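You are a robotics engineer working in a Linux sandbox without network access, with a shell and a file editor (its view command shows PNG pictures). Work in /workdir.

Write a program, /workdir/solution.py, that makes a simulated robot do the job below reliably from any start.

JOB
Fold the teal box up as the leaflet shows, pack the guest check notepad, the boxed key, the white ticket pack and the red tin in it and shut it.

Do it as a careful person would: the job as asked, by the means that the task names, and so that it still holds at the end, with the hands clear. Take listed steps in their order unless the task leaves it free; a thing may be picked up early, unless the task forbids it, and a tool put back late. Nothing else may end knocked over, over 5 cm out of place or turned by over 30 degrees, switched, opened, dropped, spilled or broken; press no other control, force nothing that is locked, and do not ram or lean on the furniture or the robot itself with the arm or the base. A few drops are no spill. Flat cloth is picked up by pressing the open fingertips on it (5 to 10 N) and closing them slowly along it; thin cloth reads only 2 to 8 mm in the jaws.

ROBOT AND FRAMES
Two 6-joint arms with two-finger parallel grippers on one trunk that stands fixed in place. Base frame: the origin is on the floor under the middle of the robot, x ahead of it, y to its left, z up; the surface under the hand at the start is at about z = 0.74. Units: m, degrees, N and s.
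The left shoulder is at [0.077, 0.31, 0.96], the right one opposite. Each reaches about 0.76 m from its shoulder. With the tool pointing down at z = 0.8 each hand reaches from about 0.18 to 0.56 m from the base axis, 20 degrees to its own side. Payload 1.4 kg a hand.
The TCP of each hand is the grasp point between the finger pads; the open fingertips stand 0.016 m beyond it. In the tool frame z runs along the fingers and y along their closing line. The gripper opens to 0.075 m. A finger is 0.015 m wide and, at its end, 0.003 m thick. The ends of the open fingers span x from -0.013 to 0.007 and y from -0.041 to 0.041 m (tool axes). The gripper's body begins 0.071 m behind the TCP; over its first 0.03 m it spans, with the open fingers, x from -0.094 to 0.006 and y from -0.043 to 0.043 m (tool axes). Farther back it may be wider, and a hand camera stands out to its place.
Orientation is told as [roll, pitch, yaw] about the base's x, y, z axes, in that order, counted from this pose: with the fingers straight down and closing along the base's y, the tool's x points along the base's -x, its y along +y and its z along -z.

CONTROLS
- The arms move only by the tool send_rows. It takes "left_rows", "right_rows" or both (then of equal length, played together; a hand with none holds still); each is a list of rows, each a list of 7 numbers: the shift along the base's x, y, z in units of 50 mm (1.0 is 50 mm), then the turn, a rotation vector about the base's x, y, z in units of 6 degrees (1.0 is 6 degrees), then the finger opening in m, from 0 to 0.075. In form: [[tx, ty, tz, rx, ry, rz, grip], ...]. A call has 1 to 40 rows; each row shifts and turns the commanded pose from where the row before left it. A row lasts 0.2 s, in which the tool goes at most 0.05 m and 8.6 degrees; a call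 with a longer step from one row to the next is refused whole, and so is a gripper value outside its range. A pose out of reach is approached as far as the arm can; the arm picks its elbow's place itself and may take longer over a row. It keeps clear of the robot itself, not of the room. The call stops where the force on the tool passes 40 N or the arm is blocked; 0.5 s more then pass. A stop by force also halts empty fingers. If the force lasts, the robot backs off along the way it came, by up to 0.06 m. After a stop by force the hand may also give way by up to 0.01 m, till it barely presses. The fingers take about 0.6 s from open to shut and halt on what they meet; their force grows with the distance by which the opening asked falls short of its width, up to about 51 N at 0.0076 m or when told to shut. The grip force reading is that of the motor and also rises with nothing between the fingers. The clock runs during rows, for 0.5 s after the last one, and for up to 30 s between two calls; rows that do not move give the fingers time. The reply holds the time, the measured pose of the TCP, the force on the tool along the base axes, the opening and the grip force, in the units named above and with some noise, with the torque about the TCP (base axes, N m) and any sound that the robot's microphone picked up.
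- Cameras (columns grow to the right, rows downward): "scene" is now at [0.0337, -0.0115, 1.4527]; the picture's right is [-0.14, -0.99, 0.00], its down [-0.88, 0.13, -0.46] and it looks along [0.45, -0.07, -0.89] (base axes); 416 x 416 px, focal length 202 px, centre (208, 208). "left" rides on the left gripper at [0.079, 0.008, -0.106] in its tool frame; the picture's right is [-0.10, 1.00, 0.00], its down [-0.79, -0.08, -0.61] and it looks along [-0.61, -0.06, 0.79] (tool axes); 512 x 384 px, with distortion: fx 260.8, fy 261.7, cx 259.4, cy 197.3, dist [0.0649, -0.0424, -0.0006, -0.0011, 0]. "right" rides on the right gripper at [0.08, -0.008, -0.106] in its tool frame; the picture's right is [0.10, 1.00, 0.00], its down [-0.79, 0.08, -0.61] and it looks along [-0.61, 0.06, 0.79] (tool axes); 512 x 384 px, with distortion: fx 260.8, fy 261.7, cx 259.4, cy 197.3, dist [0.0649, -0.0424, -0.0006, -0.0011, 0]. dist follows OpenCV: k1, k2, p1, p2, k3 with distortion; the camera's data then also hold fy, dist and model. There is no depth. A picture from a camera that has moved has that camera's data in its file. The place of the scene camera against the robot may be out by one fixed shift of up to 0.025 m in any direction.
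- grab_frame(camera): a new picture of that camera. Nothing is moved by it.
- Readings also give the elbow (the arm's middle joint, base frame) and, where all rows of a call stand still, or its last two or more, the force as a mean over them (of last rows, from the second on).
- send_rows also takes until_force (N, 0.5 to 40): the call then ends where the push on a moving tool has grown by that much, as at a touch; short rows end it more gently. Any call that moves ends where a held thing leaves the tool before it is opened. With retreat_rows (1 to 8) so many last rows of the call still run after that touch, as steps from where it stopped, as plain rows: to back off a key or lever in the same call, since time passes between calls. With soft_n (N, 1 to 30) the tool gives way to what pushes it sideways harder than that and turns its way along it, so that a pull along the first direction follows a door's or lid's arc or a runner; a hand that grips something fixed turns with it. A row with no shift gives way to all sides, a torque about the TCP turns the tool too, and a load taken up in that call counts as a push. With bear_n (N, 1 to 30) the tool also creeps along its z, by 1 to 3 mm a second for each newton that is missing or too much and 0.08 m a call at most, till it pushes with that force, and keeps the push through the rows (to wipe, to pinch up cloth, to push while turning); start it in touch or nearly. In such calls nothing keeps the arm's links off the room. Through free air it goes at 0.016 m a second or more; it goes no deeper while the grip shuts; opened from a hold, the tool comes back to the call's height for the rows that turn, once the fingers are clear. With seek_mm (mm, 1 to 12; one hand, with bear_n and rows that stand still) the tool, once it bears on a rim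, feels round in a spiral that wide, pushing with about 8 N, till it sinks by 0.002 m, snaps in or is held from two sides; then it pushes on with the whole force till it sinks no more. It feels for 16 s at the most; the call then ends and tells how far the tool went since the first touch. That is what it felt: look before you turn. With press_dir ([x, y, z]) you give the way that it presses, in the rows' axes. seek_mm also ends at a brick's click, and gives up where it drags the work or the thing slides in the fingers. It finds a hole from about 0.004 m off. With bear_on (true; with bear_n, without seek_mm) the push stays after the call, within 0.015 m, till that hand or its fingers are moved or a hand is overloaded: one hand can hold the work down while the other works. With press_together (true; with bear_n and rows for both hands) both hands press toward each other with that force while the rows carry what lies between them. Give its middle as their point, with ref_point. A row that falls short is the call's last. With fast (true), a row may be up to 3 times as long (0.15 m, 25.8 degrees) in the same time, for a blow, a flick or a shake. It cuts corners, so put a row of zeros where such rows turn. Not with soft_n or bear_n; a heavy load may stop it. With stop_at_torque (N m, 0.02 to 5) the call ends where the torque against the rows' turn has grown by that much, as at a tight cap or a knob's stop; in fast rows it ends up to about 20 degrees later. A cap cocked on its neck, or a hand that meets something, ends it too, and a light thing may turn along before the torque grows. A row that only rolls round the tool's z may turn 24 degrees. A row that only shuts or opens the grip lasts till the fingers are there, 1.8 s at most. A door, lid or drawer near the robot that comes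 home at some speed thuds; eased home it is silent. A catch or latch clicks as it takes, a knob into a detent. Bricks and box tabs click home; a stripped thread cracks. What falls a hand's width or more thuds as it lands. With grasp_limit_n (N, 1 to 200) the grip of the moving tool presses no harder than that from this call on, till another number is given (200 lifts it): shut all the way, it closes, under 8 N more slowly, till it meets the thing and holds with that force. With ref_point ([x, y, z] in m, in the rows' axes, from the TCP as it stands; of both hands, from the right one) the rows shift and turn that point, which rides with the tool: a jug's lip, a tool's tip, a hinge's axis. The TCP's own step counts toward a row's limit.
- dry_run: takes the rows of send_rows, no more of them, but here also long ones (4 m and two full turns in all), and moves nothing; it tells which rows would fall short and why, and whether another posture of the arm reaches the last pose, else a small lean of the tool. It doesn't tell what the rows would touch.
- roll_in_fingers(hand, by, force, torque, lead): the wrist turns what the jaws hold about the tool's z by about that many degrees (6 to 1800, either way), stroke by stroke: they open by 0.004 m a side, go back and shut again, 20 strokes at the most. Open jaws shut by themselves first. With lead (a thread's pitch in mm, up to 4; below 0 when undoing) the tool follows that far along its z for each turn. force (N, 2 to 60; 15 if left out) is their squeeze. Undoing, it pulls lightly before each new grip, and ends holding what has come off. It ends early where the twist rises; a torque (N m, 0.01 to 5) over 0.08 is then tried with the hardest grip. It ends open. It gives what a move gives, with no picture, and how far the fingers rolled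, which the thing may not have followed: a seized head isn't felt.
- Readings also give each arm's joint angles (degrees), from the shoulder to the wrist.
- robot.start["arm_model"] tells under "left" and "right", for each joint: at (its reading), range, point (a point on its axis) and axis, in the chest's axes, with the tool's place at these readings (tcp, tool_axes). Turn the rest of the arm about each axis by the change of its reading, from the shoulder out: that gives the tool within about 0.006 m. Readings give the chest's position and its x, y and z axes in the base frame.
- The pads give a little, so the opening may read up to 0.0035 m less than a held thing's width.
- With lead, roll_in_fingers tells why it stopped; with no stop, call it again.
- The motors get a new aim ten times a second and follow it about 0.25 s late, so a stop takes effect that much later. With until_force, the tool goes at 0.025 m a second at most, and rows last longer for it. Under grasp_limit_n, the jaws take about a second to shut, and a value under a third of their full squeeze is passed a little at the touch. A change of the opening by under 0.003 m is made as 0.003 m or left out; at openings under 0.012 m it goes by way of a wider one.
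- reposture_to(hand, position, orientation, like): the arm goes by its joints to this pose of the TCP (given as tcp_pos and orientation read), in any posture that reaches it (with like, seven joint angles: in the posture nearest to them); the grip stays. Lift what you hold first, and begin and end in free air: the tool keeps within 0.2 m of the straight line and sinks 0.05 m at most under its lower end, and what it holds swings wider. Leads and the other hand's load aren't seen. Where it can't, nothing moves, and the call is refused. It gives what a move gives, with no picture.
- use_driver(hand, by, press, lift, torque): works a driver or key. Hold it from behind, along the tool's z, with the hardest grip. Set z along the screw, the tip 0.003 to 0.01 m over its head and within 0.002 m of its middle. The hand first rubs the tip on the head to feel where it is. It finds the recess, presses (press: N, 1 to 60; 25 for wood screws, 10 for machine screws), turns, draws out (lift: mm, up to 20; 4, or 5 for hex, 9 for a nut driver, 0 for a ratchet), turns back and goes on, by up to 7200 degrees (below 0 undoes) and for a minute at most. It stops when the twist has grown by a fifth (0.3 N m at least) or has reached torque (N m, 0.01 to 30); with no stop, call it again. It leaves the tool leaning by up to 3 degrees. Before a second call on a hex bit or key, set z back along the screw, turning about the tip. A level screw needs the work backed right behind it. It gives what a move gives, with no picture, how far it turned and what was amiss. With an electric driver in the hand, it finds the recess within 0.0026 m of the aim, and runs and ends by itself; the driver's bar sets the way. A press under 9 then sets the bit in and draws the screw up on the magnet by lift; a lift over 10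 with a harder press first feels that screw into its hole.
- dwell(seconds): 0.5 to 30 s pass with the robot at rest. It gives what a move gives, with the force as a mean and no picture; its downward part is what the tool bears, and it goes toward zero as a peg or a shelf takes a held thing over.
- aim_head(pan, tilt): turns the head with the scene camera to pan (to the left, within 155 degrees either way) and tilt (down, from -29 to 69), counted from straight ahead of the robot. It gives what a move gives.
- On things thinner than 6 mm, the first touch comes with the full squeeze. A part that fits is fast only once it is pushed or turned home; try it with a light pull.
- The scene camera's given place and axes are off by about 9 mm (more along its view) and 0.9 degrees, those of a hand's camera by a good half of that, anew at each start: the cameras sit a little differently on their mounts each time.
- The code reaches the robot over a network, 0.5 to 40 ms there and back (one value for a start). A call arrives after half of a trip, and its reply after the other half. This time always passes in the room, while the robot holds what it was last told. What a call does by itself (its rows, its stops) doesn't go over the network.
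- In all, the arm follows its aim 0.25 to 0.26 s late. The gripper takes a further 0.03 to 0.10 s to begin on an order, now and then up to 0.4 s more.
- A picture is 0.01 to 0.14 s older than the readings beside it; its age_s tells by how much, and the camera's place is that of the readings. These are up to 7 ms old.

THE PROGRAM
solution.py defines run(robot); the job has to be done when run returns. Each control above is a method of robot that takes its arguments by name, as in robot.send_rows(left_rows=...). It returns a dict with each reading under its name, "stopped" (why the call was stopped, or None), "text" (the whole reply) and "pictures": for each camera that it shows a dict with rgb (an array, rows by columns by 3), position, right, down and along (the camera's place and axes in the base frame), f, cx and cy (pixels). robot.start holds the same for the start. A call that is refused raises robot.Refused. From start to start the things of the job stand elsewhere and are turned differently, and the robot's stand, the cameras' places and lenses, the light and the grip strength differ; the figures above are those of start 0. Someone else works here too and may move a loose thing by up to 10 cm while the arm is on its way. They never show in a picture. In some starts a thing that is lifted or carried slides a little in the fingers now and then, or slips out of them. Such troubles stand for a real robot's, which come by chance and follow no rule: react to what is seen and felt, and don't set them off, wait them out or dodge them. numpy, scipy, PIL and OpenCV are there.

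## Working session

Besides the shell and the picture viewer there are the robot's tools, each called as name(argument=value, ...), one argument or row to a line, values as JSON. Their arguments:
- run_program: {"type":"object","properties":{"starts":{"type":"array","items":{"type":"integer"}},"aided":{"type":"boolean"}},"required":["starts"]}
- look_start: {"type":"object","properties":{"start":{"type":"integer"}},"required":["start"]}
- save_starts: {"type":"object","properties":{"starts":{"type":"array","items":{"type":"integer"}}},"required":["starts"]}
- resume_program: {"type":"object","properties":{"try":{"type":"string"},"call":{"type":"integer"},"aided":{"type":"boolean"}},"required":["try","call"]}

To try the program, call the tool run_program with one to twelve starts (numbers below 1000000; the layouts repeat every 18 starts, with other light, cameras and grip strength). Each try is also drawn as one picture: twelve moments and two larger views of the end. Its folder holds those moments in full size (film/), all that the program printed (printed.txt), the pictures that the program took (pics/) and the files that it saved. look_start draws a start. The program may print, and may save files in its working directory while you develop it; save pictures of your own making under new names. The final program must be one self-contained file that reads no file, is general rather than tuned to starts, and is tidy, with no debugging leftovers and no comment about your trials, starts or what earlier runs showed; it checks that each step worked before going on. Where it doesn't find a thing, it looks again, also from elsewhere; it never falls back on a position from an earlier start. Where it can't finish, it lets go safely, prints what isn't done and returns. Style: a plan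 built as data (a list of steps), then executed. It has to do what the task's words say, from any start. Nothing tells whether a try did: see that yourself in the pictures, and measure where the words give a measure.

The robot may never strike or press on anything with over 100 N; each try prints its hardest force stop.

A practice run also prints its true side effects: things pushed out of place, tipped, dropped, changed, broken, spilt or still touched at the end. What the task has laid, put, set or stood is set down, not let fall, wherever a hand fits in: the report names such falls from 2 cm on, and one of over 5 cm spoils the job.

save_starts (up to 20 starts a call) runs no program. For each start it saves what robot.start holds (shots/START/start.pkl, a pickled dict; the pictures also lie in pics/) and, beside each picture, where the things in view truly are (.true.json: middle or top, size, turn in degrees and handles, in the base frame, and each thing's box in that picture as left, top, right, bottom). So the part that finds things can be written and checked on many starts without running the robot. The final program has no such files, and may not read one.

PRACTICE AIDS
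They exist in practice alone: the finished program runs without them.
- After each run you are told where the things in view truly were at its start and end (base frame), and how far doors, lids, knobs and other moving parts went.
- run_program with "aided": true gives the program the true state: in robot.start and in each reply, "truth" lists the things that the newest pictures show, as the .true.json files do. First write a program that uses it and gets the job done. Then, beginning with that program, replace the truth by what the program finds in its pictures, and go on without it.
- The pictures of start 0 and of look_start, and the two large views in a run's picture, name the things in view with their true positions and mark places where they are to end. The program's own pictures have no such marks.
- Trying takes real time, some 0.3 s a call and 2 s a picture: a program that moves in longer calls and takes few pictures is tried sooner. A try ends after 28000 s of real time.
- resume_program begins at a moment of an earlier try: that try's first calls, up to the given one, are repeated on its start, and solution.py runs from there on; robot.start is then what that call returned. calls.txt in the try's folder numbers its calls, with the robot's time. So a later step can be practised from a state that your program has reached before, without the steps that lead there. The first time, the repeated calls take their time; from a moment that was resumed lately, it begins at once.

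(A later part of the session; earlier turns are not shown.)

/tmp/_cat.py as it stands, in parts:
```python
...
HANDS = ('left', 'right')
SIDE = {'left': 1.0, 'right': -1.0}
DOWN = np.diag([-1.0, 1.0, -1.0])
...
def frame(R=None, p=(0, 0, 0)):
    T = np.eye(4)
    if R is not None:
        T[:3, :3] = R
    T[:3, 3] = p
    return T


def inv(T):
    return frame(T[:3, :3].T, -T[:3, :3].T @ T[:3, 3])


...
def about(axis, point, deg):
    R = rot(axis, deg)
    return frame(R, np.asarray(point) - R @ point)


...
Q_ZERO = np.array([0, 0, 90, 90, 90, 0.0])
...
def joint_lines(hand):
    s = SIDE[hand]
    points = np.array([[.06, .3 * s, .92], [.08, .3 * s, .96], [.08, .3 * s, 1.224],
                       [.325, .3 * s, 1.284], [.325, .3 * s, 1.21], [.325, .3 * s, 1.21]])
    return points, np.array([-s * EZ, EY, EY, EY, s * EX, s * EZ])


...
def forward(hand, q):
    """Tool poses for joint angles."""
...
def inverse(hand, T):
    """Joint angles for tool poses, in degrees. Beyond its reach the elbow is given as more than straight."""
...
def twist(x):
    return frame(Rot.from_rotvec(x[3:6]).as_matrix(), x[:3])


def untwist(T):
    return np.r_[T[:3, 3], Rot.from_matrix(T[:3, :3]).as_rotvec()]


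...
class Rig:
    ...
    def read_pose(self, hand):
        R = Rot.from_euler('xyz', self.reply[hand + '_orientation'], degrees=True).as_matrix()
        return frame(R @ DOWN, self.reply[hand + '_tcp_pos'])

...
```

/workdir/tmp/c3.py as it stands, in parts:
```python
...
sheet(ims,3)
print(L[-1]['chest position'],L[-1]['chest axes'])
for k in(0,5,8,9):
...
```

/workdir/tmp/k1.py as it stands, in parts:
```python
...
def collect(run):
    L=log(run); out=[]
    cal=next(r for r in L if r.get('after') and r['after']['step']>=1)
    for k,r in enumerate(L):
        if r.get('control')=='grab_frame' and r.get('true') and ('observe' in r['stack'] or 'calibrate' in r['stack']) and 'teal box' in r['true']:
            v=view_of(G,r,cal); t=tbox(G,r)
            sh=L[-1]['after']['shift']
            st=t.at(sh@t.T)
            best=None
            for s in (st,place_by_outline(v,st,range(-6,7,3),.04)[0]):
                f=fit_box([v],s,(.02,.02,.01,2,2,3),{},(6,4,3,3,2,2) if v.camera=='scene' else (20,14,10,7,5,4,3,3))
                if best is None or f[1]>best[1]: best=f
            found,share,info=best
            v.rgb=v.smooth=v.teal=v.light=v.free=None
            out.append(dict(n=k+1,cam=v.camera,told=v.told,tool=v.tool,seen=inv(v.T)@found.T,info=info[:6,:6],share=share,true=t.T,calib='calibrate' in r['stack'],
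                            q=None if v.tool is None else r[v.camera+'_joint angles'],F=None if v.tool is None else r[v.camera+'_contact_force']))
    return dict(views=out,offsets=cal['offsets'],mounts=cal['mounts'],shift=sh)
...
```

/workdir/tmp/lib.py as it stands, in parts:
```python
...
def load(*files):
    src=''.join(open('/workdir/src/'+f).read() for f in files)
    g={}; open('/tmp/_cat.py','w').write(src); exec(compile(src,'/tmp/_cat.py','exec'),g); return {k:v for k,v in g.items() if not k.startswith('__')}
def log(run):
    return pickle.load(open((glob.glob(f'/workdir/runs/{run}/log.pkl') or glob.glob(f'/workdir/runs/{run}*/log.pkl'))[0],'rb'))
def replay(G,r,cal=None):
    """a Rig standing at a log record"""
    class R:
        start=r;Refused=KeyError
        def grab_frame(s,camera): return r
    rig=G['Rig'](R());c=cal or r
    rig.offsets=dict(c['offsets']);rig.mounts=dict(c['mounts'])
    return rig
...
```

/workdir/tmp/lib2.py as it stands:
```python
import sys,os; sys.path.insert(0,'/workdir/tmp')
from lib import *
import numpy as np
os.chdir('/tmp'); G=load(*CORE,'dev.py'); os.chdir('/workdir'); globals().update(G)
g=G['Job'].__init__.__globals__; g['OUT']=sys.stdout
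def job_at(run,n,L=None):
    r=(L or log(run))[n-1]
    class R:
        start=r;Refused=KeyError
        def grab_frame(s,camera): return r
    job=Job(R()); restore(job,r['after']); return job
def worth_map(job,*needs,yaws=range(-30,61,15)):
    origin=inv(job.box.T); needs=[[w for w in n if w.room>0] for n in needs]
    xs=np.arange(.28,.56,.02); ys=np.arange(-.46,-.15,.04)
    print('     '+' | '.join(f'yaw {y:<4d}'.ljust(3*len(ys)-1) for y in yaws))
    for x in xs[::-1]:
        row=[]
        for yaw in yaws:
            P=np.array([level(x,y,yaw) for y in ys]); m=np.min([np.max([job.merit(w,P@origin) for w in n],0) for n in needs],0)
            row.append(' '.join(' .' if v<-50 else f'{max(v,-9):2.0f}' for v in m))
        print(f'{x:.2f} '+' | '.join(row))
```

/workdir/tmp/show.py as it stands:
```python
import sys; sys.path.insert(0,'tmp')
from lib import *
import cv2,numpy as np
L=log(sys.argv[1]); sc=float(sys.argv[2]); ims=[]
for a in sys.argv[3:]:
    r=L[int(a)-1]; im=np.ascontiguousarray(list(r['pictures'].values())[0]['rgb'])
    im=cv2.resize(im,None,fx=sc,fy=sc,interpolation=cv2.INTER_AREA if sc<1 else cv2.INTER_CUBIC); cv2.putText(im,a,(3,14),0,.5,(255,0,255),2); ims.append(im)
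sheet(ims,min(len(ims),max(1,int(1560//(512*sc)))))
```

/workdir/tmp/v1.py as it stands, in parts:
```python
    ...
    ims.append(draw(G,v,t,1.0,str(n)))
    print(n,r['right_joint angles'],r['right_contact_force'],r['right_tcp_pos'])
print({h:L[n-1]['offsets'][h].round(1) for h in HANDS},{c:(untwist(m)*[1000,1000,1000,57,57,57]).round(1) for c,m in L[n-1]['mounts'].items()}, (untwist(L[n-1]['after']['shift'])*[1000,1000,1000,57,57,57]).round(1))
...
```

```bash
cd /workdir/tmp; cat > k3.py <<'E'
from lib2 import *
for run in sys.argv[1:]:
    L=log(run)
    for n in (4,6,18,44,228):
        r=L[n-1]; rig=replay(G,r); q=np.array(r['right_joint angles']); q6=np.delete(q,2)
        print(n,q,(inverse('right',rig.read_pose('right'))-q6).round(2),r.get('chest position'),r['right_tcp_pos'],r['right_elbow'], r['true']['teal box']['centre'],r['true']['teal box']['yaw'])
E
python3 k3.py 068_start23; for r in 068_start20 068_start25 068_start27 068_start30 068_start33; do python3 k1.py $r; done; python3 k2.py s 068_start20 068_start25 068_start27 068_start30 068_start33
```

```text
4 [-38.3   1.9   0.   98.1  79.9  90.6  -8.3] [ 0.05 -0.06  0.02  0.05 -0.01 -0.05] [-0.0002, -0.0001, 0.9599] [0.2411, -0.4531, 1.0003] [0.082, -0.3179, 1.224] [0.424, -0.185, 0.741] -167.0
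6 [  9.3  20.5   0.  105.5  53.7  90.1  -0.1] [ 0.    0.04 -0.03  0.1  -0.    0.  ] [-0.0002, -0.0001, 0.9599] [0.359, -0.2514, 0.8713] [0.1711, -0.2819, 1.2072] [0.424, -0.185, 0.741] -167.0
18 [ 54.8  33.9   0.   93.4  68.3 124.9  69.9] [ 0.01 -0.11  0.17 -0.09  0.03 -0.  ] [-0.0002, -0.0001, 0.9599] [0.2949, -0.0733, 0.8571] [0.156, -0.1629, 1.179] [0.424, -0.185, 0.741] -167.0
44 [11.7 53.3  0.  61.5 58.9 89.2 92.6] [-0.    0.02 -0.   -0.05 -0.02  0.  ] [-0.0002, -0.0001, 0.9599] [0.5478, -0.1517, 0.8314] [0.2871, -0.2529, 1.1179] [0.424, -0.185, 0.741] -167.0
228 [41.7 56.8  0.  53.7 64.9 86.3 43.3] [-0.   -0.13  0.15 -0.06  0.1   0.1 ] [-0.0002, -0.0001, 0.9599] [0.3902, 0.0486, 0.8355] [0.2398, -0.1401, 1.1051] [0.415, -0.1, 0.741] 93.0
068_start20 shift [ 1.1  4.3 -0.3  0.   0.   1.1]
left true [-1.4  1.4 -0.7  2.3 -0.2  1. ] [-4.6 -1.   5.4  0.3 -0.4 -0.2] 
     est  [-2.5  0.4  1.1  1.8 -0.3  1. ] [-5.1 -2.6  4.1  0.2 -0.3 -0.1]
right true [-1.2 -1.4  3.3 -4.4 -1.6  1.4] [-3.1  8.  -9.4  0.1 -0.1  0.2] 
     est  [ 0.7 -1.   1.3 -3.2 -1.5  1.9] [-4.4  4.2 -4.9  0.2 -0.1  0.1]
scene true [-9.8  2.7 -0.6 -0.9  0.   0.7] est [-15.    8.8   0.2  -0.5  -0.5  -0.5]
scene calib 2 rms true-model [0.4 0.4 0.1 0.2 0.1 0.2] est [0.1 0.1 0.3 0.1 0.2 0.1]
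scene later 33 rms true-model [4.4 1.6 2.5 0.5 0.5 1.1] est [4.4 1.7 2.5 0.6 0.6 1.1]
left calib 7 rms true-model [1.9 1.2 1.9 0.2 0.2 0.2] est [1.6 0.7 1.3 0.2 0.2 0.2]
right calib 8 rms true-model [2.9 2.  2.8 0.2 0.6 0.6] est [1.1 1.2 1.9 0.2 0.4 0.2]
right later 28 rms true-model [4.  3.5 3.4 0.4 0.4 0.3] est [2.2 1.9 2.7 0.5 0.4 0.5]
068_start25 shift [ 1.1 -2.1  0.3  0.   0.   1.1]
left true [-0.8  1.3 -0.7  1.3 -0.9 -1.7] [ 0.9  1.8  9.7  0.1 -0.1 -0. ] 
     est  [-1.6  0.9 -0.2  1.3 -0.9 -1.5] [ 0.1  1.6  9.   0.1 -0.   0. ]
right true [ 0.5 -0.9  2.8 -3.6  0.7 -0.8] [ -0.3   5.4 -17.   -0.6   0.5   0.2] 
     est  [ 1.6 -0.8  0.8 -2.4  0.8 -1. ] [  1.9   3.5 -11.5  -0.3   0.4   0.5]
scene true [12.3 -1.4 -6.5 -0.2  0.2 -0.6] est [ 8.3  6.2  0.2  0.5  0.1 -1.6]
scene calib 2 rms true-model [2.7 1.4 4.4 0.5 0.8 0. ] est [0.3 0.1 0.7 0.1 0.2 0.2]
scene later 81 rms true-model [1.7 2.2 3.2 0.7 0.6 0.5] est [1.7 3.6 4.7 1.1 0.5 0.5]
left calib 7 rms true-model [2.2 1.5 2.  0.3 0.3 0.3] est [1.9 1.3 2.  0.3 0.3 0.3]
right calib 8 rms true-model [2.1 2.3 1.9 0.5 0.5 0.3] est [1.7 0.7 0.9 0.2 0.2 0.2]
right later 64 rms true-model [4.4 3.5 2.4 0.5 0.5 0.3] est [3.8 2.8 2.  0.6 0.5 0.3]
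068_start27 shift [-0.5  4.6 -0.   0.   0.  -0.3]
left true [-0.1  0.4  0.5 -1.   0.8 -1.5] [ 3.2 -4.  -0.7  0.2 -0.2 -0.2] 
     est  [-0.1 -0.1  1.4 -1.2  0.8 -1.6] [ 3.2 -4.9 -0.8  0.1 -0.2 -0.2]
right true [-0.1 -0.1  0.3 -0.4  0.1  3. ] [ 1.3  3.2 -7.  -0.9  0.1  0.1] 
     est  [ 0.2 -0.4  0.5 -0.4  0.2  3.4] [ 2.9  3.  -6.4 -1.  -0.   0.2]
scene true [21.1 10.  -0.5 -0.6 -0.7  0.3] est [10.3  9.3 -1.  -0.7 -0.2  0.5]
scene calib 2 rms true-model [0.2 0.6 1.6 0.  0.4 0.2] est [0.3 0.1 0.5 0.2 0.1 0. ]
scene later 34 rms true-model [2.2 1.3 2.  0.5 0.3 0.4] est [2.1 1.5 2.3 0.6 0.4 0.5]
left calib 7 rms true-model [1.7 1.5 1.9 0.2 0.4 0.3] est [1.5 1.5 1.8 0.2 0.4 0.3]
right calib 8 rms true-model [0.9 2.2 1.6 0.4 0.4 0.2] est [0.5 1.5 1.  0.3 0.3 0.2]
right later 31 rms true-model [0.8 1.3 1.7 0.5 0.3 0.3] est [2.7 2.4 1.9 0.6 0.3 0.3]
068_start30 shift [-0.2  0.9 -0.5  0.   0.  -0.6]
left true [-0.8 -0.2  1.3 -0.4 -1.8  1.9] [ 0.9  5.8 -4.4  0.   0.1 -0. ] 
     est  [-0.5  0.   1.  -0.3 -1.8  1.7] [ 1.2  5.8 -3.9  0.   0.  -0.1]
right true [ 0.4  0.   0.1 -0.3  0.8 -0.9] [-3.2 -0.5  2.   0.5 -0.3 -0.3] 
     est  [ 0.1 -0.7  1.1 -0.8  0.9 -1.2] [-2.9  0.7  2.9  0.5 -0.3 -0.1]
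scene true [ 1.5 -0.7 13.1 -0.4 -0.8  0.2] est [ 1.1 11.7 14.6  0.2 -0.5  0.2]
scene calib 2 rms true-model [0.7 0.3 2.4 0.1 0.8 0.5] est [0.3 0.2 0.3 0.1 0.1 0. ]
scene later 81 rms true-model [1.3 1.7 2.5 0.7 0.5 0.4] est [1.2 1.9 3.3 1.  0.6 0.5]
left calib 7 rms true-model [0.9 0.7 1.1 0.2 0.3 0.1] est [1.  0.8 1.1 0.2 0.3 0.1]
right calib 8 rms true-model [2.1 2.5 0.4 0.2 0.3 0.5] est [1.3 1.4 0.5 0.2 0.2 0.2]
right later 68 rms true-model [1.9 1.5 1.5 0.4 0.4 0.4] est [2.1 2.1 1.5 0.5 0.3 0.7]
068_start33 shift [ 6.9 -2.  -0.3  0.   0.   0.1]
left true [-0.6 -0.9  2.  -2.6 -2.   1.1] [ 0.7 -1.4 -2.   0.1  0.4  0.2] 
     est  [-1.  -0.2  0.7 -2.2 -1.9  0.9] [ 1.4 -1.5 -0.3  0.2  0.3  0.2]
right true [ 1.6 -1.3  2.  -3.4  1.9 -3.5] [ 3.3 -0.4 -4.1 -0.  -0.3 -0.5] 
     est  [ 1.2 -0.9  0.8 -3.1  2.  -4. ] [ 1.9 -1.1 -1.7  0.1 -0.1 -0.2]
scene true [ 9.9 13.6 17.4 -0.4  0.7 -0.6] est [ 8.3 15.7 22.2  0.2  0.8 -0.7]
scene calib 2 rms true-model [0.5 0.5 1.5 0.3 0.8 0.1] est [0.4 0.  0.5 0.2 0.2 0. ]
scene later 67 rms true-model [2.1 3.1 2.7 0.9 0.5 0.6] est [2.1 3.1 2.9 1.2 0.6 0.6]
left calib 7 rms true-model [1.  0.8 2.  0.3 0.3 0.2] est [1.2 1.3 1.6 0.3 0.2 0.2]
right calib 8 rms true-model [3.1 2.3 2.  0.5 0.5 0.3] est [2.  0.8 0.9 0.3 0.3 0.2]
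right later 51 rms true-model [3.3 3.3 2.4 0.4 0.5 0.5] est [2.5 1.5 2.  0.5 0.4 0.5]
```

```bash
cd /workdir/tmp; python3 - <<'E'
import pickle,numpy as np
s=pickle.load(open('/workdir/shots/0/start.pkl','rb'))
m=s['arm_model']
for h in ('right',):
    print(h, type(m[h]))
    for k,v in (m[h].items() if isinstance(m[h],dict) else enumerate(m[h])): print(k,v)
E
cat > k4.py <<'E'
from lib2 import *
import pickle,types
def FK(hand,q,extra):
    pts,ax=joint_lines(hand); T=np.eye(4)
    for j,(p,a,d) in enumerate(zip(pts,ax,q-Q_ZERO)):
        if ('tw',j) in extra: T=T@frame(None,p)@twist(extra['tw',j])@frame(None,-p)
        T=T@about(a,p,d)
    return T@forward(hand,Q_ZERO)
def fit(V,hand,cands):
    W=[np.linalg.cholesky(np.linalg.inv(np.linalg.inv(v['info']+np.eye(6))+np.diag(np.r_[[.001]*3,[.0035]*3]**2))).T for v in V]
    Q=[inverse(hand,v['tool']) for v in V]
    sig=np.r_[[2,2,2,3,3,3],[.006]*3,[.008]*3]
    def errs(u):
        p=u[:12]*sig; extra={}; gain=np.zeros(6)
        for c,x in zip(cands,u[12:]):
            if c[0]=='tw': extra.setdefault(('tw',c[1]),np.zeros(6))[c[2]]=x*(.03 if c[2]<3 else .08)
            if c[0]=='gain': gain[c[1]]=x*.05
        return [untwist(inv(v['true'])@FK(hand,q+p[:6]+gain*(q-Q_ZERO),extra)@inv(v['tool'])@v['told']@twist(p[6:])@v['seen']) for v,q in zip(V,Q)]
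    r=least_squares(lambda u:np.concatenate([w@e for w,e in zip(W,errs(u))]+[u]),np.zeros(12+len(cands)),max_nfev=6)
    return 2*r.cost/len(V),r.x,np.sqrt(np.mean(np.square(errs(r.x)),0))*[1000,1000,1000,57,57,57],r.x[:12]*sig
if __name__=='__main__':
  for run in sys.argv[2:]:
    hand=sys.argv[1]
    D=pickle.load(open(f'/workdir/tmp/k_{run}.pkl','rb')); V=[v for v in D['views'] if v['share']>.6 and v['cam']==hand][:22]
    base=fit(V,hand,[]); print(run,round(base[0],1),base[2].round(1))
    C=[('tw',j,k) for j in range(6) for k in range(6)]+[('gain',j) for j in range(6)]
    R=sorted([(fit(V,hand,[c]),c) for c in C],key=lambda x:x[0][0])
    for f,c in R[:4]: print('   ',c,round(f[0],1),round(f[1][-1],2),f[2].round(1),f[3][:6].round(1),(f[3][6:9]*1000).round(1))
E
time python3 k4.py right 068_start23 068_start20 068_start25
```

```text
right <class 'dict'>
at [25.11, 6.48, 0.0, 87.09, 86.5, 89.77, 25.16]
range [[-148.0, 173.0], [-88.0, 118.0], [0.0, 0.0], [2.0, 175.0], [-88.0, 88.0], [2.0, 178.0], [-118.0, 118.0]]
point [[0.06, -0.3, -0.0409], [0.0781, -0.2915, 0.0], [0.0781, -0.2915, 0.0], [0.1051, -0.2788, 0.2623], [0.3299, -0.1735, 0.3069], [0.3656, -0.1568, 0.2329], [0.3297, -0.1734, 0.1976]]
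axis [[0.0, 0.0, 1.0], [-0.4244, 0.9055, 0.0], [0.0, 0.0, 0.0], [-0.4244, 0.9055, 0.0], [-0.4244, 0.9055, 0.0], [-0.9055, -0.4244, 0.0013], [-0.0029, 0.0031, -1.0]]
slides [False, False, False, False, False, False, False]
tcp [0.2853, -0.173, 0.0668]
tool_axes [[-1.0, 0.0007, 0.0029], [0.0008, 1.0, 0.0031], [-0.0029, 0.0031, -1.0]]
068_start23 148.7 [8.4 7.6 4.  0.5 0.5 0.4]
    ('tw', 0, 0) 27.0 0.92 [2.6 2.5 1.4 0.4 0.5 0.4] [ 0.7  0.5 -0.   6.6  0.8 -3.7] [ 0.3 -3.5  3.2]
    ('gain', 0) 99.9 -0.94 [5.8 4.1 4.6 0.5 0.5 1.1] [ 0.4  4.9 -8.9 10.3  1.  -4.6] [ 6.2 -5.2  8.1]
    ('tw', 1, 0) 114.4 0.69 [7.6 6.8 2.  0.5 0.5 0.4] [-0.3  0.4 -3.7 10.2  0.8 -4.6] [  0.6 -12.8  17.6]
    ('tw', 3, 2) 115.9 1.67 [7.7 6.7 2.3 0.4 0.5 0.4] [-0.3  1.2  4.5  1.1  0.8 -4.6] [  1.4 -13.1  18.2]
068_start20 39.9 [3.5 3.2 3.3 0.4 0.5 0.4]
    ('tw', 1, 0) 13.1 -0.53 [1.4 2.1 1.2 0.5 0.3 0.3] [-0.9  1.2 -1.2 -2.8 -1.5  1.7] [-6.2  6.3 -8.5]
    ('tw', 0, 0) 15.2 -0.37 [1.6 2.  1.9 0.4 0.3 0.4] [-1.1 -0.2 -0.4 -2.1 -1.6  1.6] [-4.7  1.7 -3.5]
    ('tw', 4, 0) 17.6 -0.46 [1.6 2.3 2.1 0.4 0.3 0.4] [-1.   0.8 -0.3 -3.3 -1.6  1.6] [-5.7  7.3 -8.6]
    ('tw', 5, 0) 17.6 -0.46 [1.6 2.3 2.1 0.4 0.3 0.4] [-1.   0.8 -0.3 -3.3 -1.6  1.6] [-5.7  7.3 -8.6]
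068_start25 35.9 [4.  2.6 2.  0.4 0.6 0.3]
    ('tw', 0, 0) 17.5 -0.38 [2.9 1.2 1.4 0.4 0.5 0.3] [ 0.7  0.2 -0.7 -1.5  0.6 -0.8] [ -0.5   3.1 -10.6]
    ('tw', 1, 0) 19.2 -0.47 [2.8 1.9 1.5 0.4 0.5 0.3] [ 0.6  1.3 -0.8 -2.5  0.7 -0.8] [ -0.3   7.9 -16.3]
    ('tw', 5, 0) 21.3 -0.42 [2.8 1.8 2.2 0.3 0.5 0.3] [ 0.5  1.  -0.3 -2.8  0.5 -0.9] [ -0.6   8.  -16.3]
    ('tw', 4, 0) 21.3 -0.42 [2.8 1.8 2.2 0.3 0.5 0.3] [ 0.5  1.  -0.3 -2.8  0.5 -0.9] [ -0.6   8.  -16.3]
real	0m57.465s
user	0m57.488s
sys	0m0.076s
```

```bash
cd /workdir/tmp; cat > k5.py <<'E'
from k4 import *
for run in sys.argv[1:]:
  D=pickle.load(open(f'/workdir/tmp/k_{run}.pkl','rb'))
  for hand in HANDS:
    V=[v for v in D['views'] if v['share']>.6 and v['cam']==hand][:24]
    b=fit(V,hand,[])
    f=fit(V,hand,[('tw',0,k) for k in range(5)])
    print(run,hand,len(V),round(b[0],1),round(f[0],1),(f[1][12:]*[30,30,30,4.6,4.6]).round(1),f[2].round(1),f[3][:6].round(1),(f[3][6:9]*1000).round(1))
E
python3 k5.py 068_start23 068_start20 068_start25 068_start27 068_start30 068_start33
```

```text
068_start23 left 7 30.3 4.7 [ 16.9  -1.2 -10.5  -0.2  -1.1] [1.1 0.8 0.6 0.2 0.3 0.1] [0.3 0.4 0.3 3.4 1.5 2.9] [ 0.3  4.3 10.5]
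068_start23 right 24 152.8 11.5 [ 25.4   5.9 -13.3  -0.3  -1.5] [1.9 1.2 1.2 0.3 0.3 0.3] [ 0.   1.2 -1.4  8.2  0.6 -4.4] [-0.6 -1.5  0.7]
068_start20 left 7 11.0 4.9 [ 6.1 -3.6 -4.5  0.2 -0.5] [1.2 0.7 1.1 0.2 0.2 0.1] [-1.2  0.5  0.2  2.7 -0.6  1.2] [-5.  -2.   3.7]
068_start20 right 24 39.4 7.3 [-10.9  -7.1   1.7  -0.1  -0.8] [1.  1.1 1.2 0.4 0.3 0.3] [-0.2  0.9 -0.2 -2.7 -1.7  2.3] [-4.5  2.1 -4.6]
068_start25 left 7 15.0 6.5 [ 6.2 -1.  -9.7  0.7 -0.9] [1.2 0.9 1.6 0.3 0.2 0.2] [-0.4  0.3 -0.9  2.7 -1.6 -1.2] [1.4 1.4 7.7]
068_start25 right 24 33.1 13.0 [-11.4   4.   -1.6   0.3  -0.5] [2.4 0.9 1.5 0.3 0.4 0.2] [ 0.1  0.7 -0.9 -1.4  0.8 -1.2] [ -0.2   3.4 -11.2]
068_start27 left 7 12.5 3.7 [-0.8 -5.2 -3.6  0.2 -1.2] [1.1 1.  0.6 0.2 0.1 0.1] [-0.3  0.4  0.8 -0.7  0.2 -1.5] [ 4.4 -5.2 -2. ]
068_start27 right 24 10.2 6.8 [-0.4 -2.   0.7  0.2 -0.9] [0.8 1.2 1.6 0.4 0.2 0.2] [ 0.1  1.   0.2 -0.7  0.2  3.1] [ 1.5  3.4 -7.2]
068_start30 left 7 4.8 3.3 [-1.3  0.5  5.   1.1  0.4] [0.9 1.  1.1 0.2 0.1 0.1] [-0.9 -1.   1.4 -0.7 -2.1  2. ] [ 0.8  4.  -3.2]
068_start30 right 24 9.2 7.1 [ 1.4  1.1 -0.6  0.3 -0.6] [1.2 0.9 0.8 0.2 0.2 0.5] [ 0.3  0.5  0.2 -0.3  1.  -1.1] [-2.7 -0.6  2.4]
068_start33 left 7 10.4 2.8 [-7.5 -1.8  0.4  0.2 -0.9] [0.8 0.7 0.7 0.1 0.1 0.1] [-1.1  0.2  1.1 -2.5 -2.3  0.8] [ 3.  -1.7 -1.5]
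068_start33 right 24 23.8 4.4 [-10.8   5.8   0.7   0.2  -0.5] [0.7 0.7 0.8 0.2 0.2 0.3] [ 0.5  0.1  0.2 -2.9  2.2 -4.4] [ 1.6 -1.6 -1.6]
```

```bash
cd /workdir/tmp; for r in 065_start0 065_start10 065_start11 065_start14 065_start3 065_start4; do python3 k1.py $r 2>&1 | tail -1; done; cat > k6.py <<'E'
from lib2 import *
import pickle,glob
runs=[f[15:-4] for f in sorted(glob.glob('/workdir/tmp/k_*.pkl'))]
sets=[]
for run in runs:
  D=pickle.load(open(f'/workdir/tmp/k_{run}.pkl','rb'))
  for hand in HANDS:
    V=[v for v in D['views'] if v['share']>.62 and v['cam']==hand and np.linalg.norm(v['F'])<6]
    V=V[:8]+V[8::3][:14]
    W=np.array([np.linalg.cholesky(np.linalg.inv(np.linalg.inv(v['info']+np.eye(6))+np.diag(np.r_[[.001]*3,[.0035]*3]**2))).T for v in V])
    sets.append(dict(run=run,hand=hand,W=W,Q=np.array([inverse(hand,v['tool']) for v in V]),A=np.array([inv(v['true']) for v in V]),
        B=np.array([inv(v['tool'])@v['told'] for v in V]),C=np.array([v['seen'] for v in V])))
def unt(T): return np.c_[T[:,:3,3],Rot.from_matrix(T[:,:3,:3]).as_rotvec()]
sig=np.r_[[1.2,1.2,1.2,3,3,3],[.005,.005,.007],[.007]*3,[.015]*3]
def levers(hand,Q):
    up,bend,wr=np.radians(Q-Q_ZERO)[:,1:4].T; fore=up+bend; pitch=fore+wr
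    r4=-np.sin(pitch); r3=np.cos(fore); r2=np.sin(up)
    return r2,r3,r4
def sag(hand,Q,g):
    r2,r3,r4=levers(hand,Q); d=np.zeros_like(Q)
    d[:,1]=g[0]*r2+g[1]*r3; d[:,2]=g[2]*r3+g[3]*r4; d[:,3]=g[4]*r4
    return d
def errs(S,u,g):
    p=u*sig; T=forward(S['hand'],S['Q']+p[:6]+sag(S['hand'],S['Q'],g)); T[:,:3,3]+=p[12:15]+g[5:8]*.01
    return unt(S['A']@T@S['B']@twist(p[6:12])@S['C'])
def inner(S,g):
    def f(u):
        E=np.einsum('nij,nj->ni',S['W'],errs(S,u,g)); return np.r_[(E/(1+(E**2).sum(1,keepdims=True)/40)**.25).ravel(),u]
    r=least_squares(f,S.get('u',np.zeros(15)),max_nfev=8); S['u']=r.x; return r.fun
if __name__=='__main__':
    g=np.zeros(8); print(sum((inner(S,g)**2).sum() for S in sets)/sum(len(S['Q']) for S in sets))
    def tcp_err(S,T):
        q=inverse(S['hand'],T); p=S['u']*sig
        return (forward(S['hand'],q+p[:6]+sag(S['hand'],q[None],g)[0])-T)[:3,3]+p[12:15]+g[5:8]*.01
    for it in range(2):
        best=[]
        for x in (.25,.3,.35,.4,.45,.5):
          for y in (-.1,0,.1,.2):
            for z in (.78,.86,.94,1.02):
                E=np.array([tcp_err(S,frame(DOWN,[x,SIDE[S['hand']]*(.3-y),z])) for S in sets]); best.append((np.linalg.norm(E.std(0)),x,y,z,E.mean(0),E.std(0)))
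        for b in sorted(best,key=lambda b:b[0])[:4]: print(b[1:4],(b[4]*1000).round(1),(b[5]*1000).round(1))
        if it: break
        r=least_squares(lambda g:np.concatenate([inner(S,g) for S in sets]+[g/2]),g,diff_step=None,max_nfev=4,x_scale=1,jac=lambda g:(lambda f0:np.array([(np.concatenate([inner(S,g+.05*e) for S in sets]+[(g+.05*e)/2])-f0)/.05 for e in np.eye(8)]).T)(np.concatenate([inner(S,g) for S in sets]+[g/2])))
        g=r.x; print('sag',g.round(2),2*r.cost/sum(len(S['Q']) for S in sets))
        for S in sets: inner(S,g)
    U=np.array([S['u']*sig for S in sets]); print('mean',U.mean(0).round(4),'\nstd',U.std(0).round(4))
    E=np.vstack([errs(S,S['u'],g) for S in sets]); print('median abs',(np.median(abs(E),0)*[1000,1000,1000,57,57,57]).round(2))
E
time python3 k6.py
```

```text
EOFError: Ran out of input
EOFError: Ran out of input
EOFError: Ran out of input
EOFError: Ran out of input
EOFError: Ran out of input
EOFError: Ran out of input
9.179259880803897
(0.35, 0, 1.02) [-0.5 -0.2 -1.7] [2.2 1.  2.6]
(0.3, 0, 1.02) [-0.6 -0.6 -1.8] [2.2 1.2 2.5]
(0.4, 0, 1.02) [-0.3  0.2 -1.5] [2.3 0.9 2.6]
(0.5, 0, 1.02) [-92.3   0.2  46.3] [2.7 0.9 2.3]
sag [ 0.75 -1.14  1.46  0.26  0.75  0.28 -0.05  0.06] 7.000998063773831
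(0.35, 0, 0.94) [-1.9 -0.4 -0.1] [2.1 1.1 1.8]
(0.4, 0, 0.94) [-1.7 -0.1 -0.1] [2.2 0.9 1.9]
(0.35, 0, 1.02) [-1.6 -0.4 -0.1] [2.2 1.1 1.8]
(0.35, 0, 0.86) [-1.4 -0.4  0. ] [2.2 1.1 1.8]
mean [-0.216  0.038 -0.033 -0.284 -0.03  -0.179 -0.    -0.     0.001  0.     0.002  0.001  0.    -0.     0.   ] 
std [0.578 0.271 0.225 2.776 1.34  2.502 0.003 0.003 0.006 0.007 0.005 0.004 0.011 0.004 0.003]
median abs [0.52 0.62 0.76 0.17 0.19 0.17]
real	0m10.085s
user	0m10.212s
sys	0m0.048s
```

```bash
cd /workdir/tmp; rm -f k_065*; for r in 067_start20 067_start23 067_start25 067_start27 067_start30 067_start33; do python3 k1.py $r 2>&1 | tail -1; done; ls ../runs | tr '\n' ' '; cat > k7.py <<'E'
import k6
from k6 import *
sig=np.r_[[.7,.4,.4,3,2,3],[.004,.004,.006],[.007]*3,[.002]*3]
names='s2 c2 c3 p3 p4 refx refy refz m2 m3 m4 bx bz'.split()
def errs(S,u,g):
    p=u*sig; h=S['hand']; q0=inverse(h,frame(DOWN,[.35+.03*g[5],SIDE[h]*(.3+.03*g[6]),.97+.05*g[7]]))
    T=forward(h,S['Q']+p[:6]+sag(h,S['Q'],g)+np.r_[0,g[8:11],0,0]); T[:,:3,3]+=p[12:15]-(forward(h,q0+p[:6])-forward(h,q0))[:3,3]+np.array([g[11],0,g[12]])*.003
    return unt(S['A']@T@S['B']@twist(p[6:12])@S['C'])
def inner(S,g):
    def f(u):
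        E=np.einsum('nij,nj->ni',S['W'],errs(S,u,g)); return np.r_[(E/(1+(E**2).sum(1,keepdims=True)/40)**.25).ravel(),u]
    r=least_squares(f,S.get('u',np.zeros(15)),max_nfev=8); S['u']=r.x; return r.fun
N=sum(len(S['Q']) for S in sets)
for free in ([],[5,6,7],[5,6,7,8,9,10],[0,2,4,5,6,7],[0,2,4,5,6,7,8,9,10],list(range(13))):
    def full(x): g=np.zeros(13); g[free]=x; return g
    F=lambda x:np.concatenate([inner(S,full(x)) for S in sets]+[x/2])
    x=np.zeros(len(free))
    for it in range(2 if free else 0):
        f0=F(x); J=np.array([(F(x+.1*e)-f0)/.1 for e in np.eye(len(x))]).T; x=x-np.linalg.lstsq(J,f0,rcond=None)[0]
    f=F(x); E=np.vstack([errs(S,S['u'],full(x)) for S in sets]); U=np.array([S['u']*sig for S in sets])
    print(round(f@f/N,2),{names[k]:round(v,2) for k,v in zip(free,x)},(np.percentile(abs(E),80,axis=0)*[1000,1000,1000,57,57,57]).round(2))
    print('   mean',(U.mean(0)*np.r_[[1]*6,[1000]*9]).round(1),'\n   std ',(U.std(0)*np.r_[[1]*6,[1000]*9]).round(1))
E
time python3 k7.py
```

```text
002_start1 003_start0 004_start15 005_start15 006_start15 007_start15 008_start15 009_start15 010_start15 011_start15 012_start0 012_start5 012_start8 012_start9 013_start5 014_start0 015_start0 016_start0 017_start0 018_start0 019_start0 020_start0 021_start0 022_start0 023_start0 024_start0 025_start0 026_start0 027_start0 028_start0 029_start0 030_start0 031_start0 032_start0 033_start0 034_start0 035_start0 036_start0 037_start0 038_start0 039_start0 040_start0 041_start0 042_start0 043_start0 044_start0 045_start0 046_start0 047_start0 048_start0 049_start0 050_start0 051_start0 052_start0 053_start0 054_start0 055_start0 056_start0 057_start0 058_start0 059_start0 060_start1 060_start12 060_start3 060_start5 060_start8 060_start9 061_start0 062_start0 062_start18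 063_start3 064_start1 065_start0 065_start10 065_start11 065_start14 065_start3 065_start4 067_start20 067_start23 067_start25 067_start27 067_start30 067_start33 068_start20 068_start23 068_start25 068_start27 068_start30 068_start33 069_start30 070_start27 9.68 {} [1.77 1.77 1.71 0.4  0.41 0.38]
   mean [-0.2 -0.   0.3  0.3  0.1 -0.2 -0.4 -0.1  0.2 -1.6  0.9  0.7 -0.4  0.1 -0.9] 
   std  [0.5 0.3 0.2 2.8 1.3 2.5 2.5 3.  6.2 6.6 4.4 3.3 1.5 0.9 1.9]
9.65 {'refx': np.float64(-1.43), 'refy': np.float64(-0.17), 'refz': np.float64(2.66)} [1.78 1.75 1.71 0.4  0.41 0.38]
   mean [-0.2 -0.   0.3  0.3  0.1 -0.2 -0.4 -0.   0.2 -1.7  0.9  0.5 -0.1 -0.1 -0.8] 
   std  [0.6 0.3 0.2 2.7 1.3 2.5 2.5 3.  6.2 6.6 4.4 3.4 1.2 1.  1.8]
9.55 {'refx': np.float64(-0.83), 'refy': np.float64(-0.26), 'refz': np.float64(2.56), 'm2': np.float64(-0.14), 'm3': np.float64(0.56), 'm4': np.float64(-0.43)} [1.72 1.65 1.71 0.39 0.41 0.38]
   mean [-0.2  0.   0.   0.5  0.1 -0.2 -0.4  0.2 -0.  -1.6  1.   0.5  0.  -0.2  0.1] 
   std  [0.6 0.3 0.3 2.7 1.3 2.5 2.5 3.  6.2 6.6 4.4 3.4 1.2 1.  1.9]
7.81 {'s2': np.float64(0.51), 'c3': np.float64(0.39), 'p4': np.float64(1.0), 'refx': np.float64(-3.18), 'refy': np.float64(-0.2), 'refz': np.float64(1.5)} [1.14 1.46 1.47 0.38 0.39 0.38]
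   mean [-0.2 -0.5  0.2  0.2 -0.  -0.2 -0.4 -0.5  0.9 -0.3  1.6  0.8  0.2 -0.5  1.3] 
   std  [0.5 0.3 0.1 2.7 1.3 2.5 2.6 3.1 6.4 6.6 4.7 3.6 1.2 1.1 1.3]
7.48 {'s2': np.float64(0.76), 'c3': np.float64(0.33), 'p4': np.float64(1.06), 'refx': np.float64(0.32), 'refy': np.float64(-0.44), 'refz': np.float64(1.71), 'm2': np.float64(-0.98), 'm3': np.float64(0.55), 'm4': np.float64(-0.53)} [1.08 1.29 1.37 0.39 0.39 0.37]
   mean [-0.2 -0.  -0.   0.7 -0.  -0.2 -0.5 -0.4  0.9  0.1  1.6  1.   0.  -0.2 -0.2] 
   std  [0.5 0.2 0.1 2.7 1.3 2.5 2.6 3.2 6.4 6.6 4.8 3.4 1.2 0.9 1.5]
7.42 {'s2': np.float64(0.76), 'c2': np.float64(-1.49), 'c3': np.float64(1.73), 'p3': np.float64(0.32), 'p4': np.float64(0.67), 'refx': np.float64(0.21), 'refy': np.float64(-0.35), 'refz': np.float64(1.57), 'm2': np.float64(0.4), 'm3': np.float64(-0.18), 'm4': np.float64(-0.57), 'bx': np.float64(0.88), 'bz': np.float64(0.62)} [1.14 1.25 1.43 0.39 0.4  0.37]
   mean [-0.2  0.   0.   0.1 -0.  -0.2 -0.5 -0.2  0.8  0.2  1.6  1.  -0.  -0.2  0. ] 
   std  [0.5 0.3 0.1 2.7 1.3 2.5 2.6 3.2 6.5 6.6 4.8 3.4 1.2 0.9 1.4]
real	1m20.915s
user	1m21.845s
sys	0m0.028s
```

```bash
cd /workdir/tmp; cat > k8.py <<'E'
from k6 import *
sig=np.r_[[.7,.35,.3,3,2,3],[.004,.004,.006],[.007]*3,[.0015,.0015,.002]]
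names='s2 c3 p4 r5 refx refz m2 m3 m4 s6'.split()
def errs(S,u,g):
    p=u*sig; h=S['hand']; q0=inverse(h,frame(DOWN,[.35+.03*g[4],SIDE[h]*.3,1.0+.05*g[5]]))
    _,up,be,wr,ro,sp=np.radians(S['Q']-Q_ZERO).T
    d=np.c_[0*up,g[0]*np.sin(up)+g[6],g[1]*np.cos(up+be)+g[7],g[2]*np.sin(up+be+wr)+g[8],g[3]*np.sin(ro),g[9]*np.sin(sp)]
    T=forward(h,S['Q']+p[:6]+d); T[:,:3,3]+=p[12:15]-(forward(h,q0+p[:6])-forward(h,q0))[:3,3]
    return unt(S['A']@T@S['B']@twist(p[6:12])@S['C'])
def inner(S,g):
    def f(u):
        E=np.einsum('nij,nj->ni',S['W'],errs(S,u,g)); return np.r_[(E/(1+(E**2).sum(1,keepdims=True)/40)**.25).ravel(),u]
    r=least_squares(f,S.get('u',np.zeros(15)),max_nfev=8); S['u']=r.x; return r.fun
N=sum(len(S['Q']) for S in sets)
for free in ([0,2,3,6,7],[0,1,2,3,4,5,6,7,8,9]):
    def full(x): g=np.zeros(10); g[free]=x; return g
    F=lambda x:np.concatenate([inner(S,full(x)) for S in sets]+[x/2])
    x=np.zeros(len(free))
    for it in range(2):
        f0=F(x); J=np.array([(F(x+.1*e)-f0)/.1 for e in np.eye(len(x))]).T; x=x-np.linalg.lstsq(J,f0,rcond=None)[0]
    f=F(x); E=np.vstack([errs(S,S['u'],full(x)) for S in sets]); U=np.array([S['u']*sig for S in sets])
    print(round(f@f/N,2),{names[k]:float(round(v,2)) for k,v in zip(free,x)},(np.percentile(abs(E),80,axis=0)*[1000,1000,1000,57,57,57]).round(2))
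    print('   mean',(U.mean(0)*np.r_[[1]*6,[1000]*9]).round(1),'\n   std ',(U.std(0)*np.r_[[1]*6,[1000]*9]).round(1))
E
time python3 k8.py
```

```text
7.6 {'s2': 0.84, 'p4': -1.1, 'r5': -0.03, 'm2': -0.91, 'm3': 0.48} [1.07 1.35 1.39 0.4  0.39 0.38]
   mean [-0.2 -0.1  0.   0.5 -0.  -0.2 -0.5 -0.7  1.3 -0.   1.6  1.   0.5 -0.1 -0.6] 
   std  [0.5 0.3 0.1 2.7 1.3 2.5 2.6 3.2 6.5 6.6 4.7 3.5 1.1 0.8 1.5]
7.52 {'s2': 0.76, 'c3': 0.33, 'p4': -1.05, 'r5': -0.02, 'refx': 0.82, 'refz': 2.64, 'm2': -0.98, 'm3': 0.54, 'm4': -0.51, 's6': 0.04} [1.05 1.29 1.39 0.39 0.39 0.38]
   mean [-0.2 -0.  -0.   0.7 -0.  -0.2 -0.5 -0.5  0.9  0.   1.8  0.8  0.  -0.4 -0.2] 
   std  [0.6 0.2 0.1 2.7 1.3 2.5 2.6 3.2 6.5 6.6 4.7 3.6 0.8 0.9 1.4]
real	0m35.231s
user	0m35.477s
sys	0m0.077s
```

```bash
cd /workdir/tmp; python3 - <<'E'
from lib2 import *
L=log('068_start23')
for n in range(101,107):
    r=L[n-1]; print(n,r['control'],r['stack'][:4],r['right_tcp_pos'],r['right_orientation'],r['right_contact_force'],r['right_joint angles'])
print(L[103]['text'][:900]); print(np.array(L[103]['args']['right_rows']).round(2))
E
```

```text
101 grab_frame ['look', 'observe', 'hover', 'take_stance'] [0.5728, -0.1532, 0.8281] [5.9, 1.1, -82.5] [2.9, 0.4, -0.5] [11.0, 61.7, 0.0, 46.4, 66.0, 89.2, 93.6]
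102 send_rows ['send', 'move', 'let_go', 'carry_out'] [0.5733, -0.1522, 0.8288] [5.9, 1.1, -82.4] [-2.1, -0.3, 0.1] [11.1, 61.8, 0.0, 45.9, 66.3, 89.3, 93.6]
103 send_rows ['send', 'move', 'let_go', 'carry_out'] [0.6301, -0.1401, 0.9161] [21.1, 2.0, -81.9] [-7.3, -0.7, -4.1] [11.2, 63.7, 0.0, 25.9, 69.2, 89.3, 93.6]
104 send_rows ['send', 'move', 'travel', 'park'] [0.6257, -0.1404, 0.851] [16.7, 1.8, -82.1] [6.9, 0.8, -0.1] [11.3, 66.6, 0.0, 33.9, 62.8, 89.3, 93.7]
105 reposture_to ['take_up', 'send', 'move', 'travel'] [0.6239, -0.1417, 0.8317] [15.1, 1.7, -82.2] [5.1, 0.8, 1.1] [11.2, 69.0, 0.0, 33.1, 62.8, 89.3, 93.7]
106 reposture_to ['let_go', 'carry_out', 'steps', 'main'] [0.2553, -0.4624, 0.9958] [-0.6, -3.1, -29.6] [2.7, -1.5, -0.4] [-38.2, 2.7, 0.0, 97.8, 76.4, 90.1, -8.6]
clock: 162.8
left_tcp_pos: [0.2452, 0.4612, 1.0006]
left_orientation: [-1.0, -3.5, 28.3]
left_contact_force: [0.7, -0.1, 0.3]
left_wrist_torque: [-0.03, -0.01, -0.02]
left_finger_gap: 0.075
left_grip_force: 0.0
left_joint angles: [-40.1, 0.8, 0.0, 98.6, 77.4, 88.3, -11.8]
left_elbow: [0.0781, 0.3149, 1.224]
right_tcp_pos: [0.6257, -0.1404, 0.851]
right_orientation: [16.7, 1.8, -82.1]
right_contact_force: [6.9, 0.8, -0.1]
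right_wrist_torque: [0.02, -0.05, 0.01]
right_finger_gap: 0.0749
right_grip_force: 0.0
right_joint angles: [11.3, 66.6, 0.0, 33.9, 62.8, 89.3, 93.7]
right_elbow: [0.3169, -0.249, 1.0648]
right joints allow a turn about the tool's z of: [20.0, -10.0]
chest position: [-0.0002, -0.0001, 0.9599]
chest axes: [[1.0, 0.0, 0.0], [0.0, 1.0, 0.0], [0.0, 0.0, 1.0]]
head pan, tilt: [-9.9, 60.0]
stops so far: 1, the hardest at 40 N
stopped in row 7 (right hand): the force on the tool
[[ 0.58  0.12  0.18  0.25 -1.24  0.01  0.08]
 [ 0.58  0.12  0.18  0.25 -1.24  0.01  0.08]
 [ 0.    0.    0.   -0.    0.    0.    0.08]
 [ 0.    0.    0.    0.    0.    0.    0.08]
 [-0.44 -0.09 -0.35 -0.22  1.09 -0.    0.08]
 [-0.44 -0.09 -0.35 -0.22  1.09 -0.    0.08]
 [-0.16 -0.05  0.49  0.   -0.04  0.02  0.08]
 [-0.16 -0.05  0.49  0.   -0.04  0.02  0.08]
 [-0.36 -0.2   0.35 -0.02 -0.12  0.12  0.08]
 [-0.47 -0.3   0.4  -0.07  0.05  0.21  0.08]
 [-0.5  -0.36  0.3  -0.09  0.04  0.29  0.08]
 [-0.5  -0.4   0.21 -0.11  0.03  0.37  0.08]
 [-0.5  -0.44  0.14 -0.12  0.03  0.45  0.08]
 [-0.48 -0.46  0.08 -0.14  0.03  0.54  0.08]
 [-0.47 -0.49  0.04 -0.15  0.03  0.62  0.08]
 [-0.46 -0.51  0.   -0.17  0.03  0.7   0.08]
 [-0.45 -0.53 -0.01 -0.18  0.04  0.79  0.08]
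 [-0.44 -0.56 -0.02 -0.19  0.05  0.87  0.08]
 [-0.44 -0.59 -0.02 -0.21  0.07  0.96  0.08]
 [-0.46 -0.63 -0.02 -0.22  0.09  1.04  0.08]
 [-0.48 -0.67 -0.01 -0.22  0.12  1.12  0.08]]
```

```bash
cd /workdir; python3 tmp/show.py 068_start23 1.0 100 101 107
```

```text
(no output)
```

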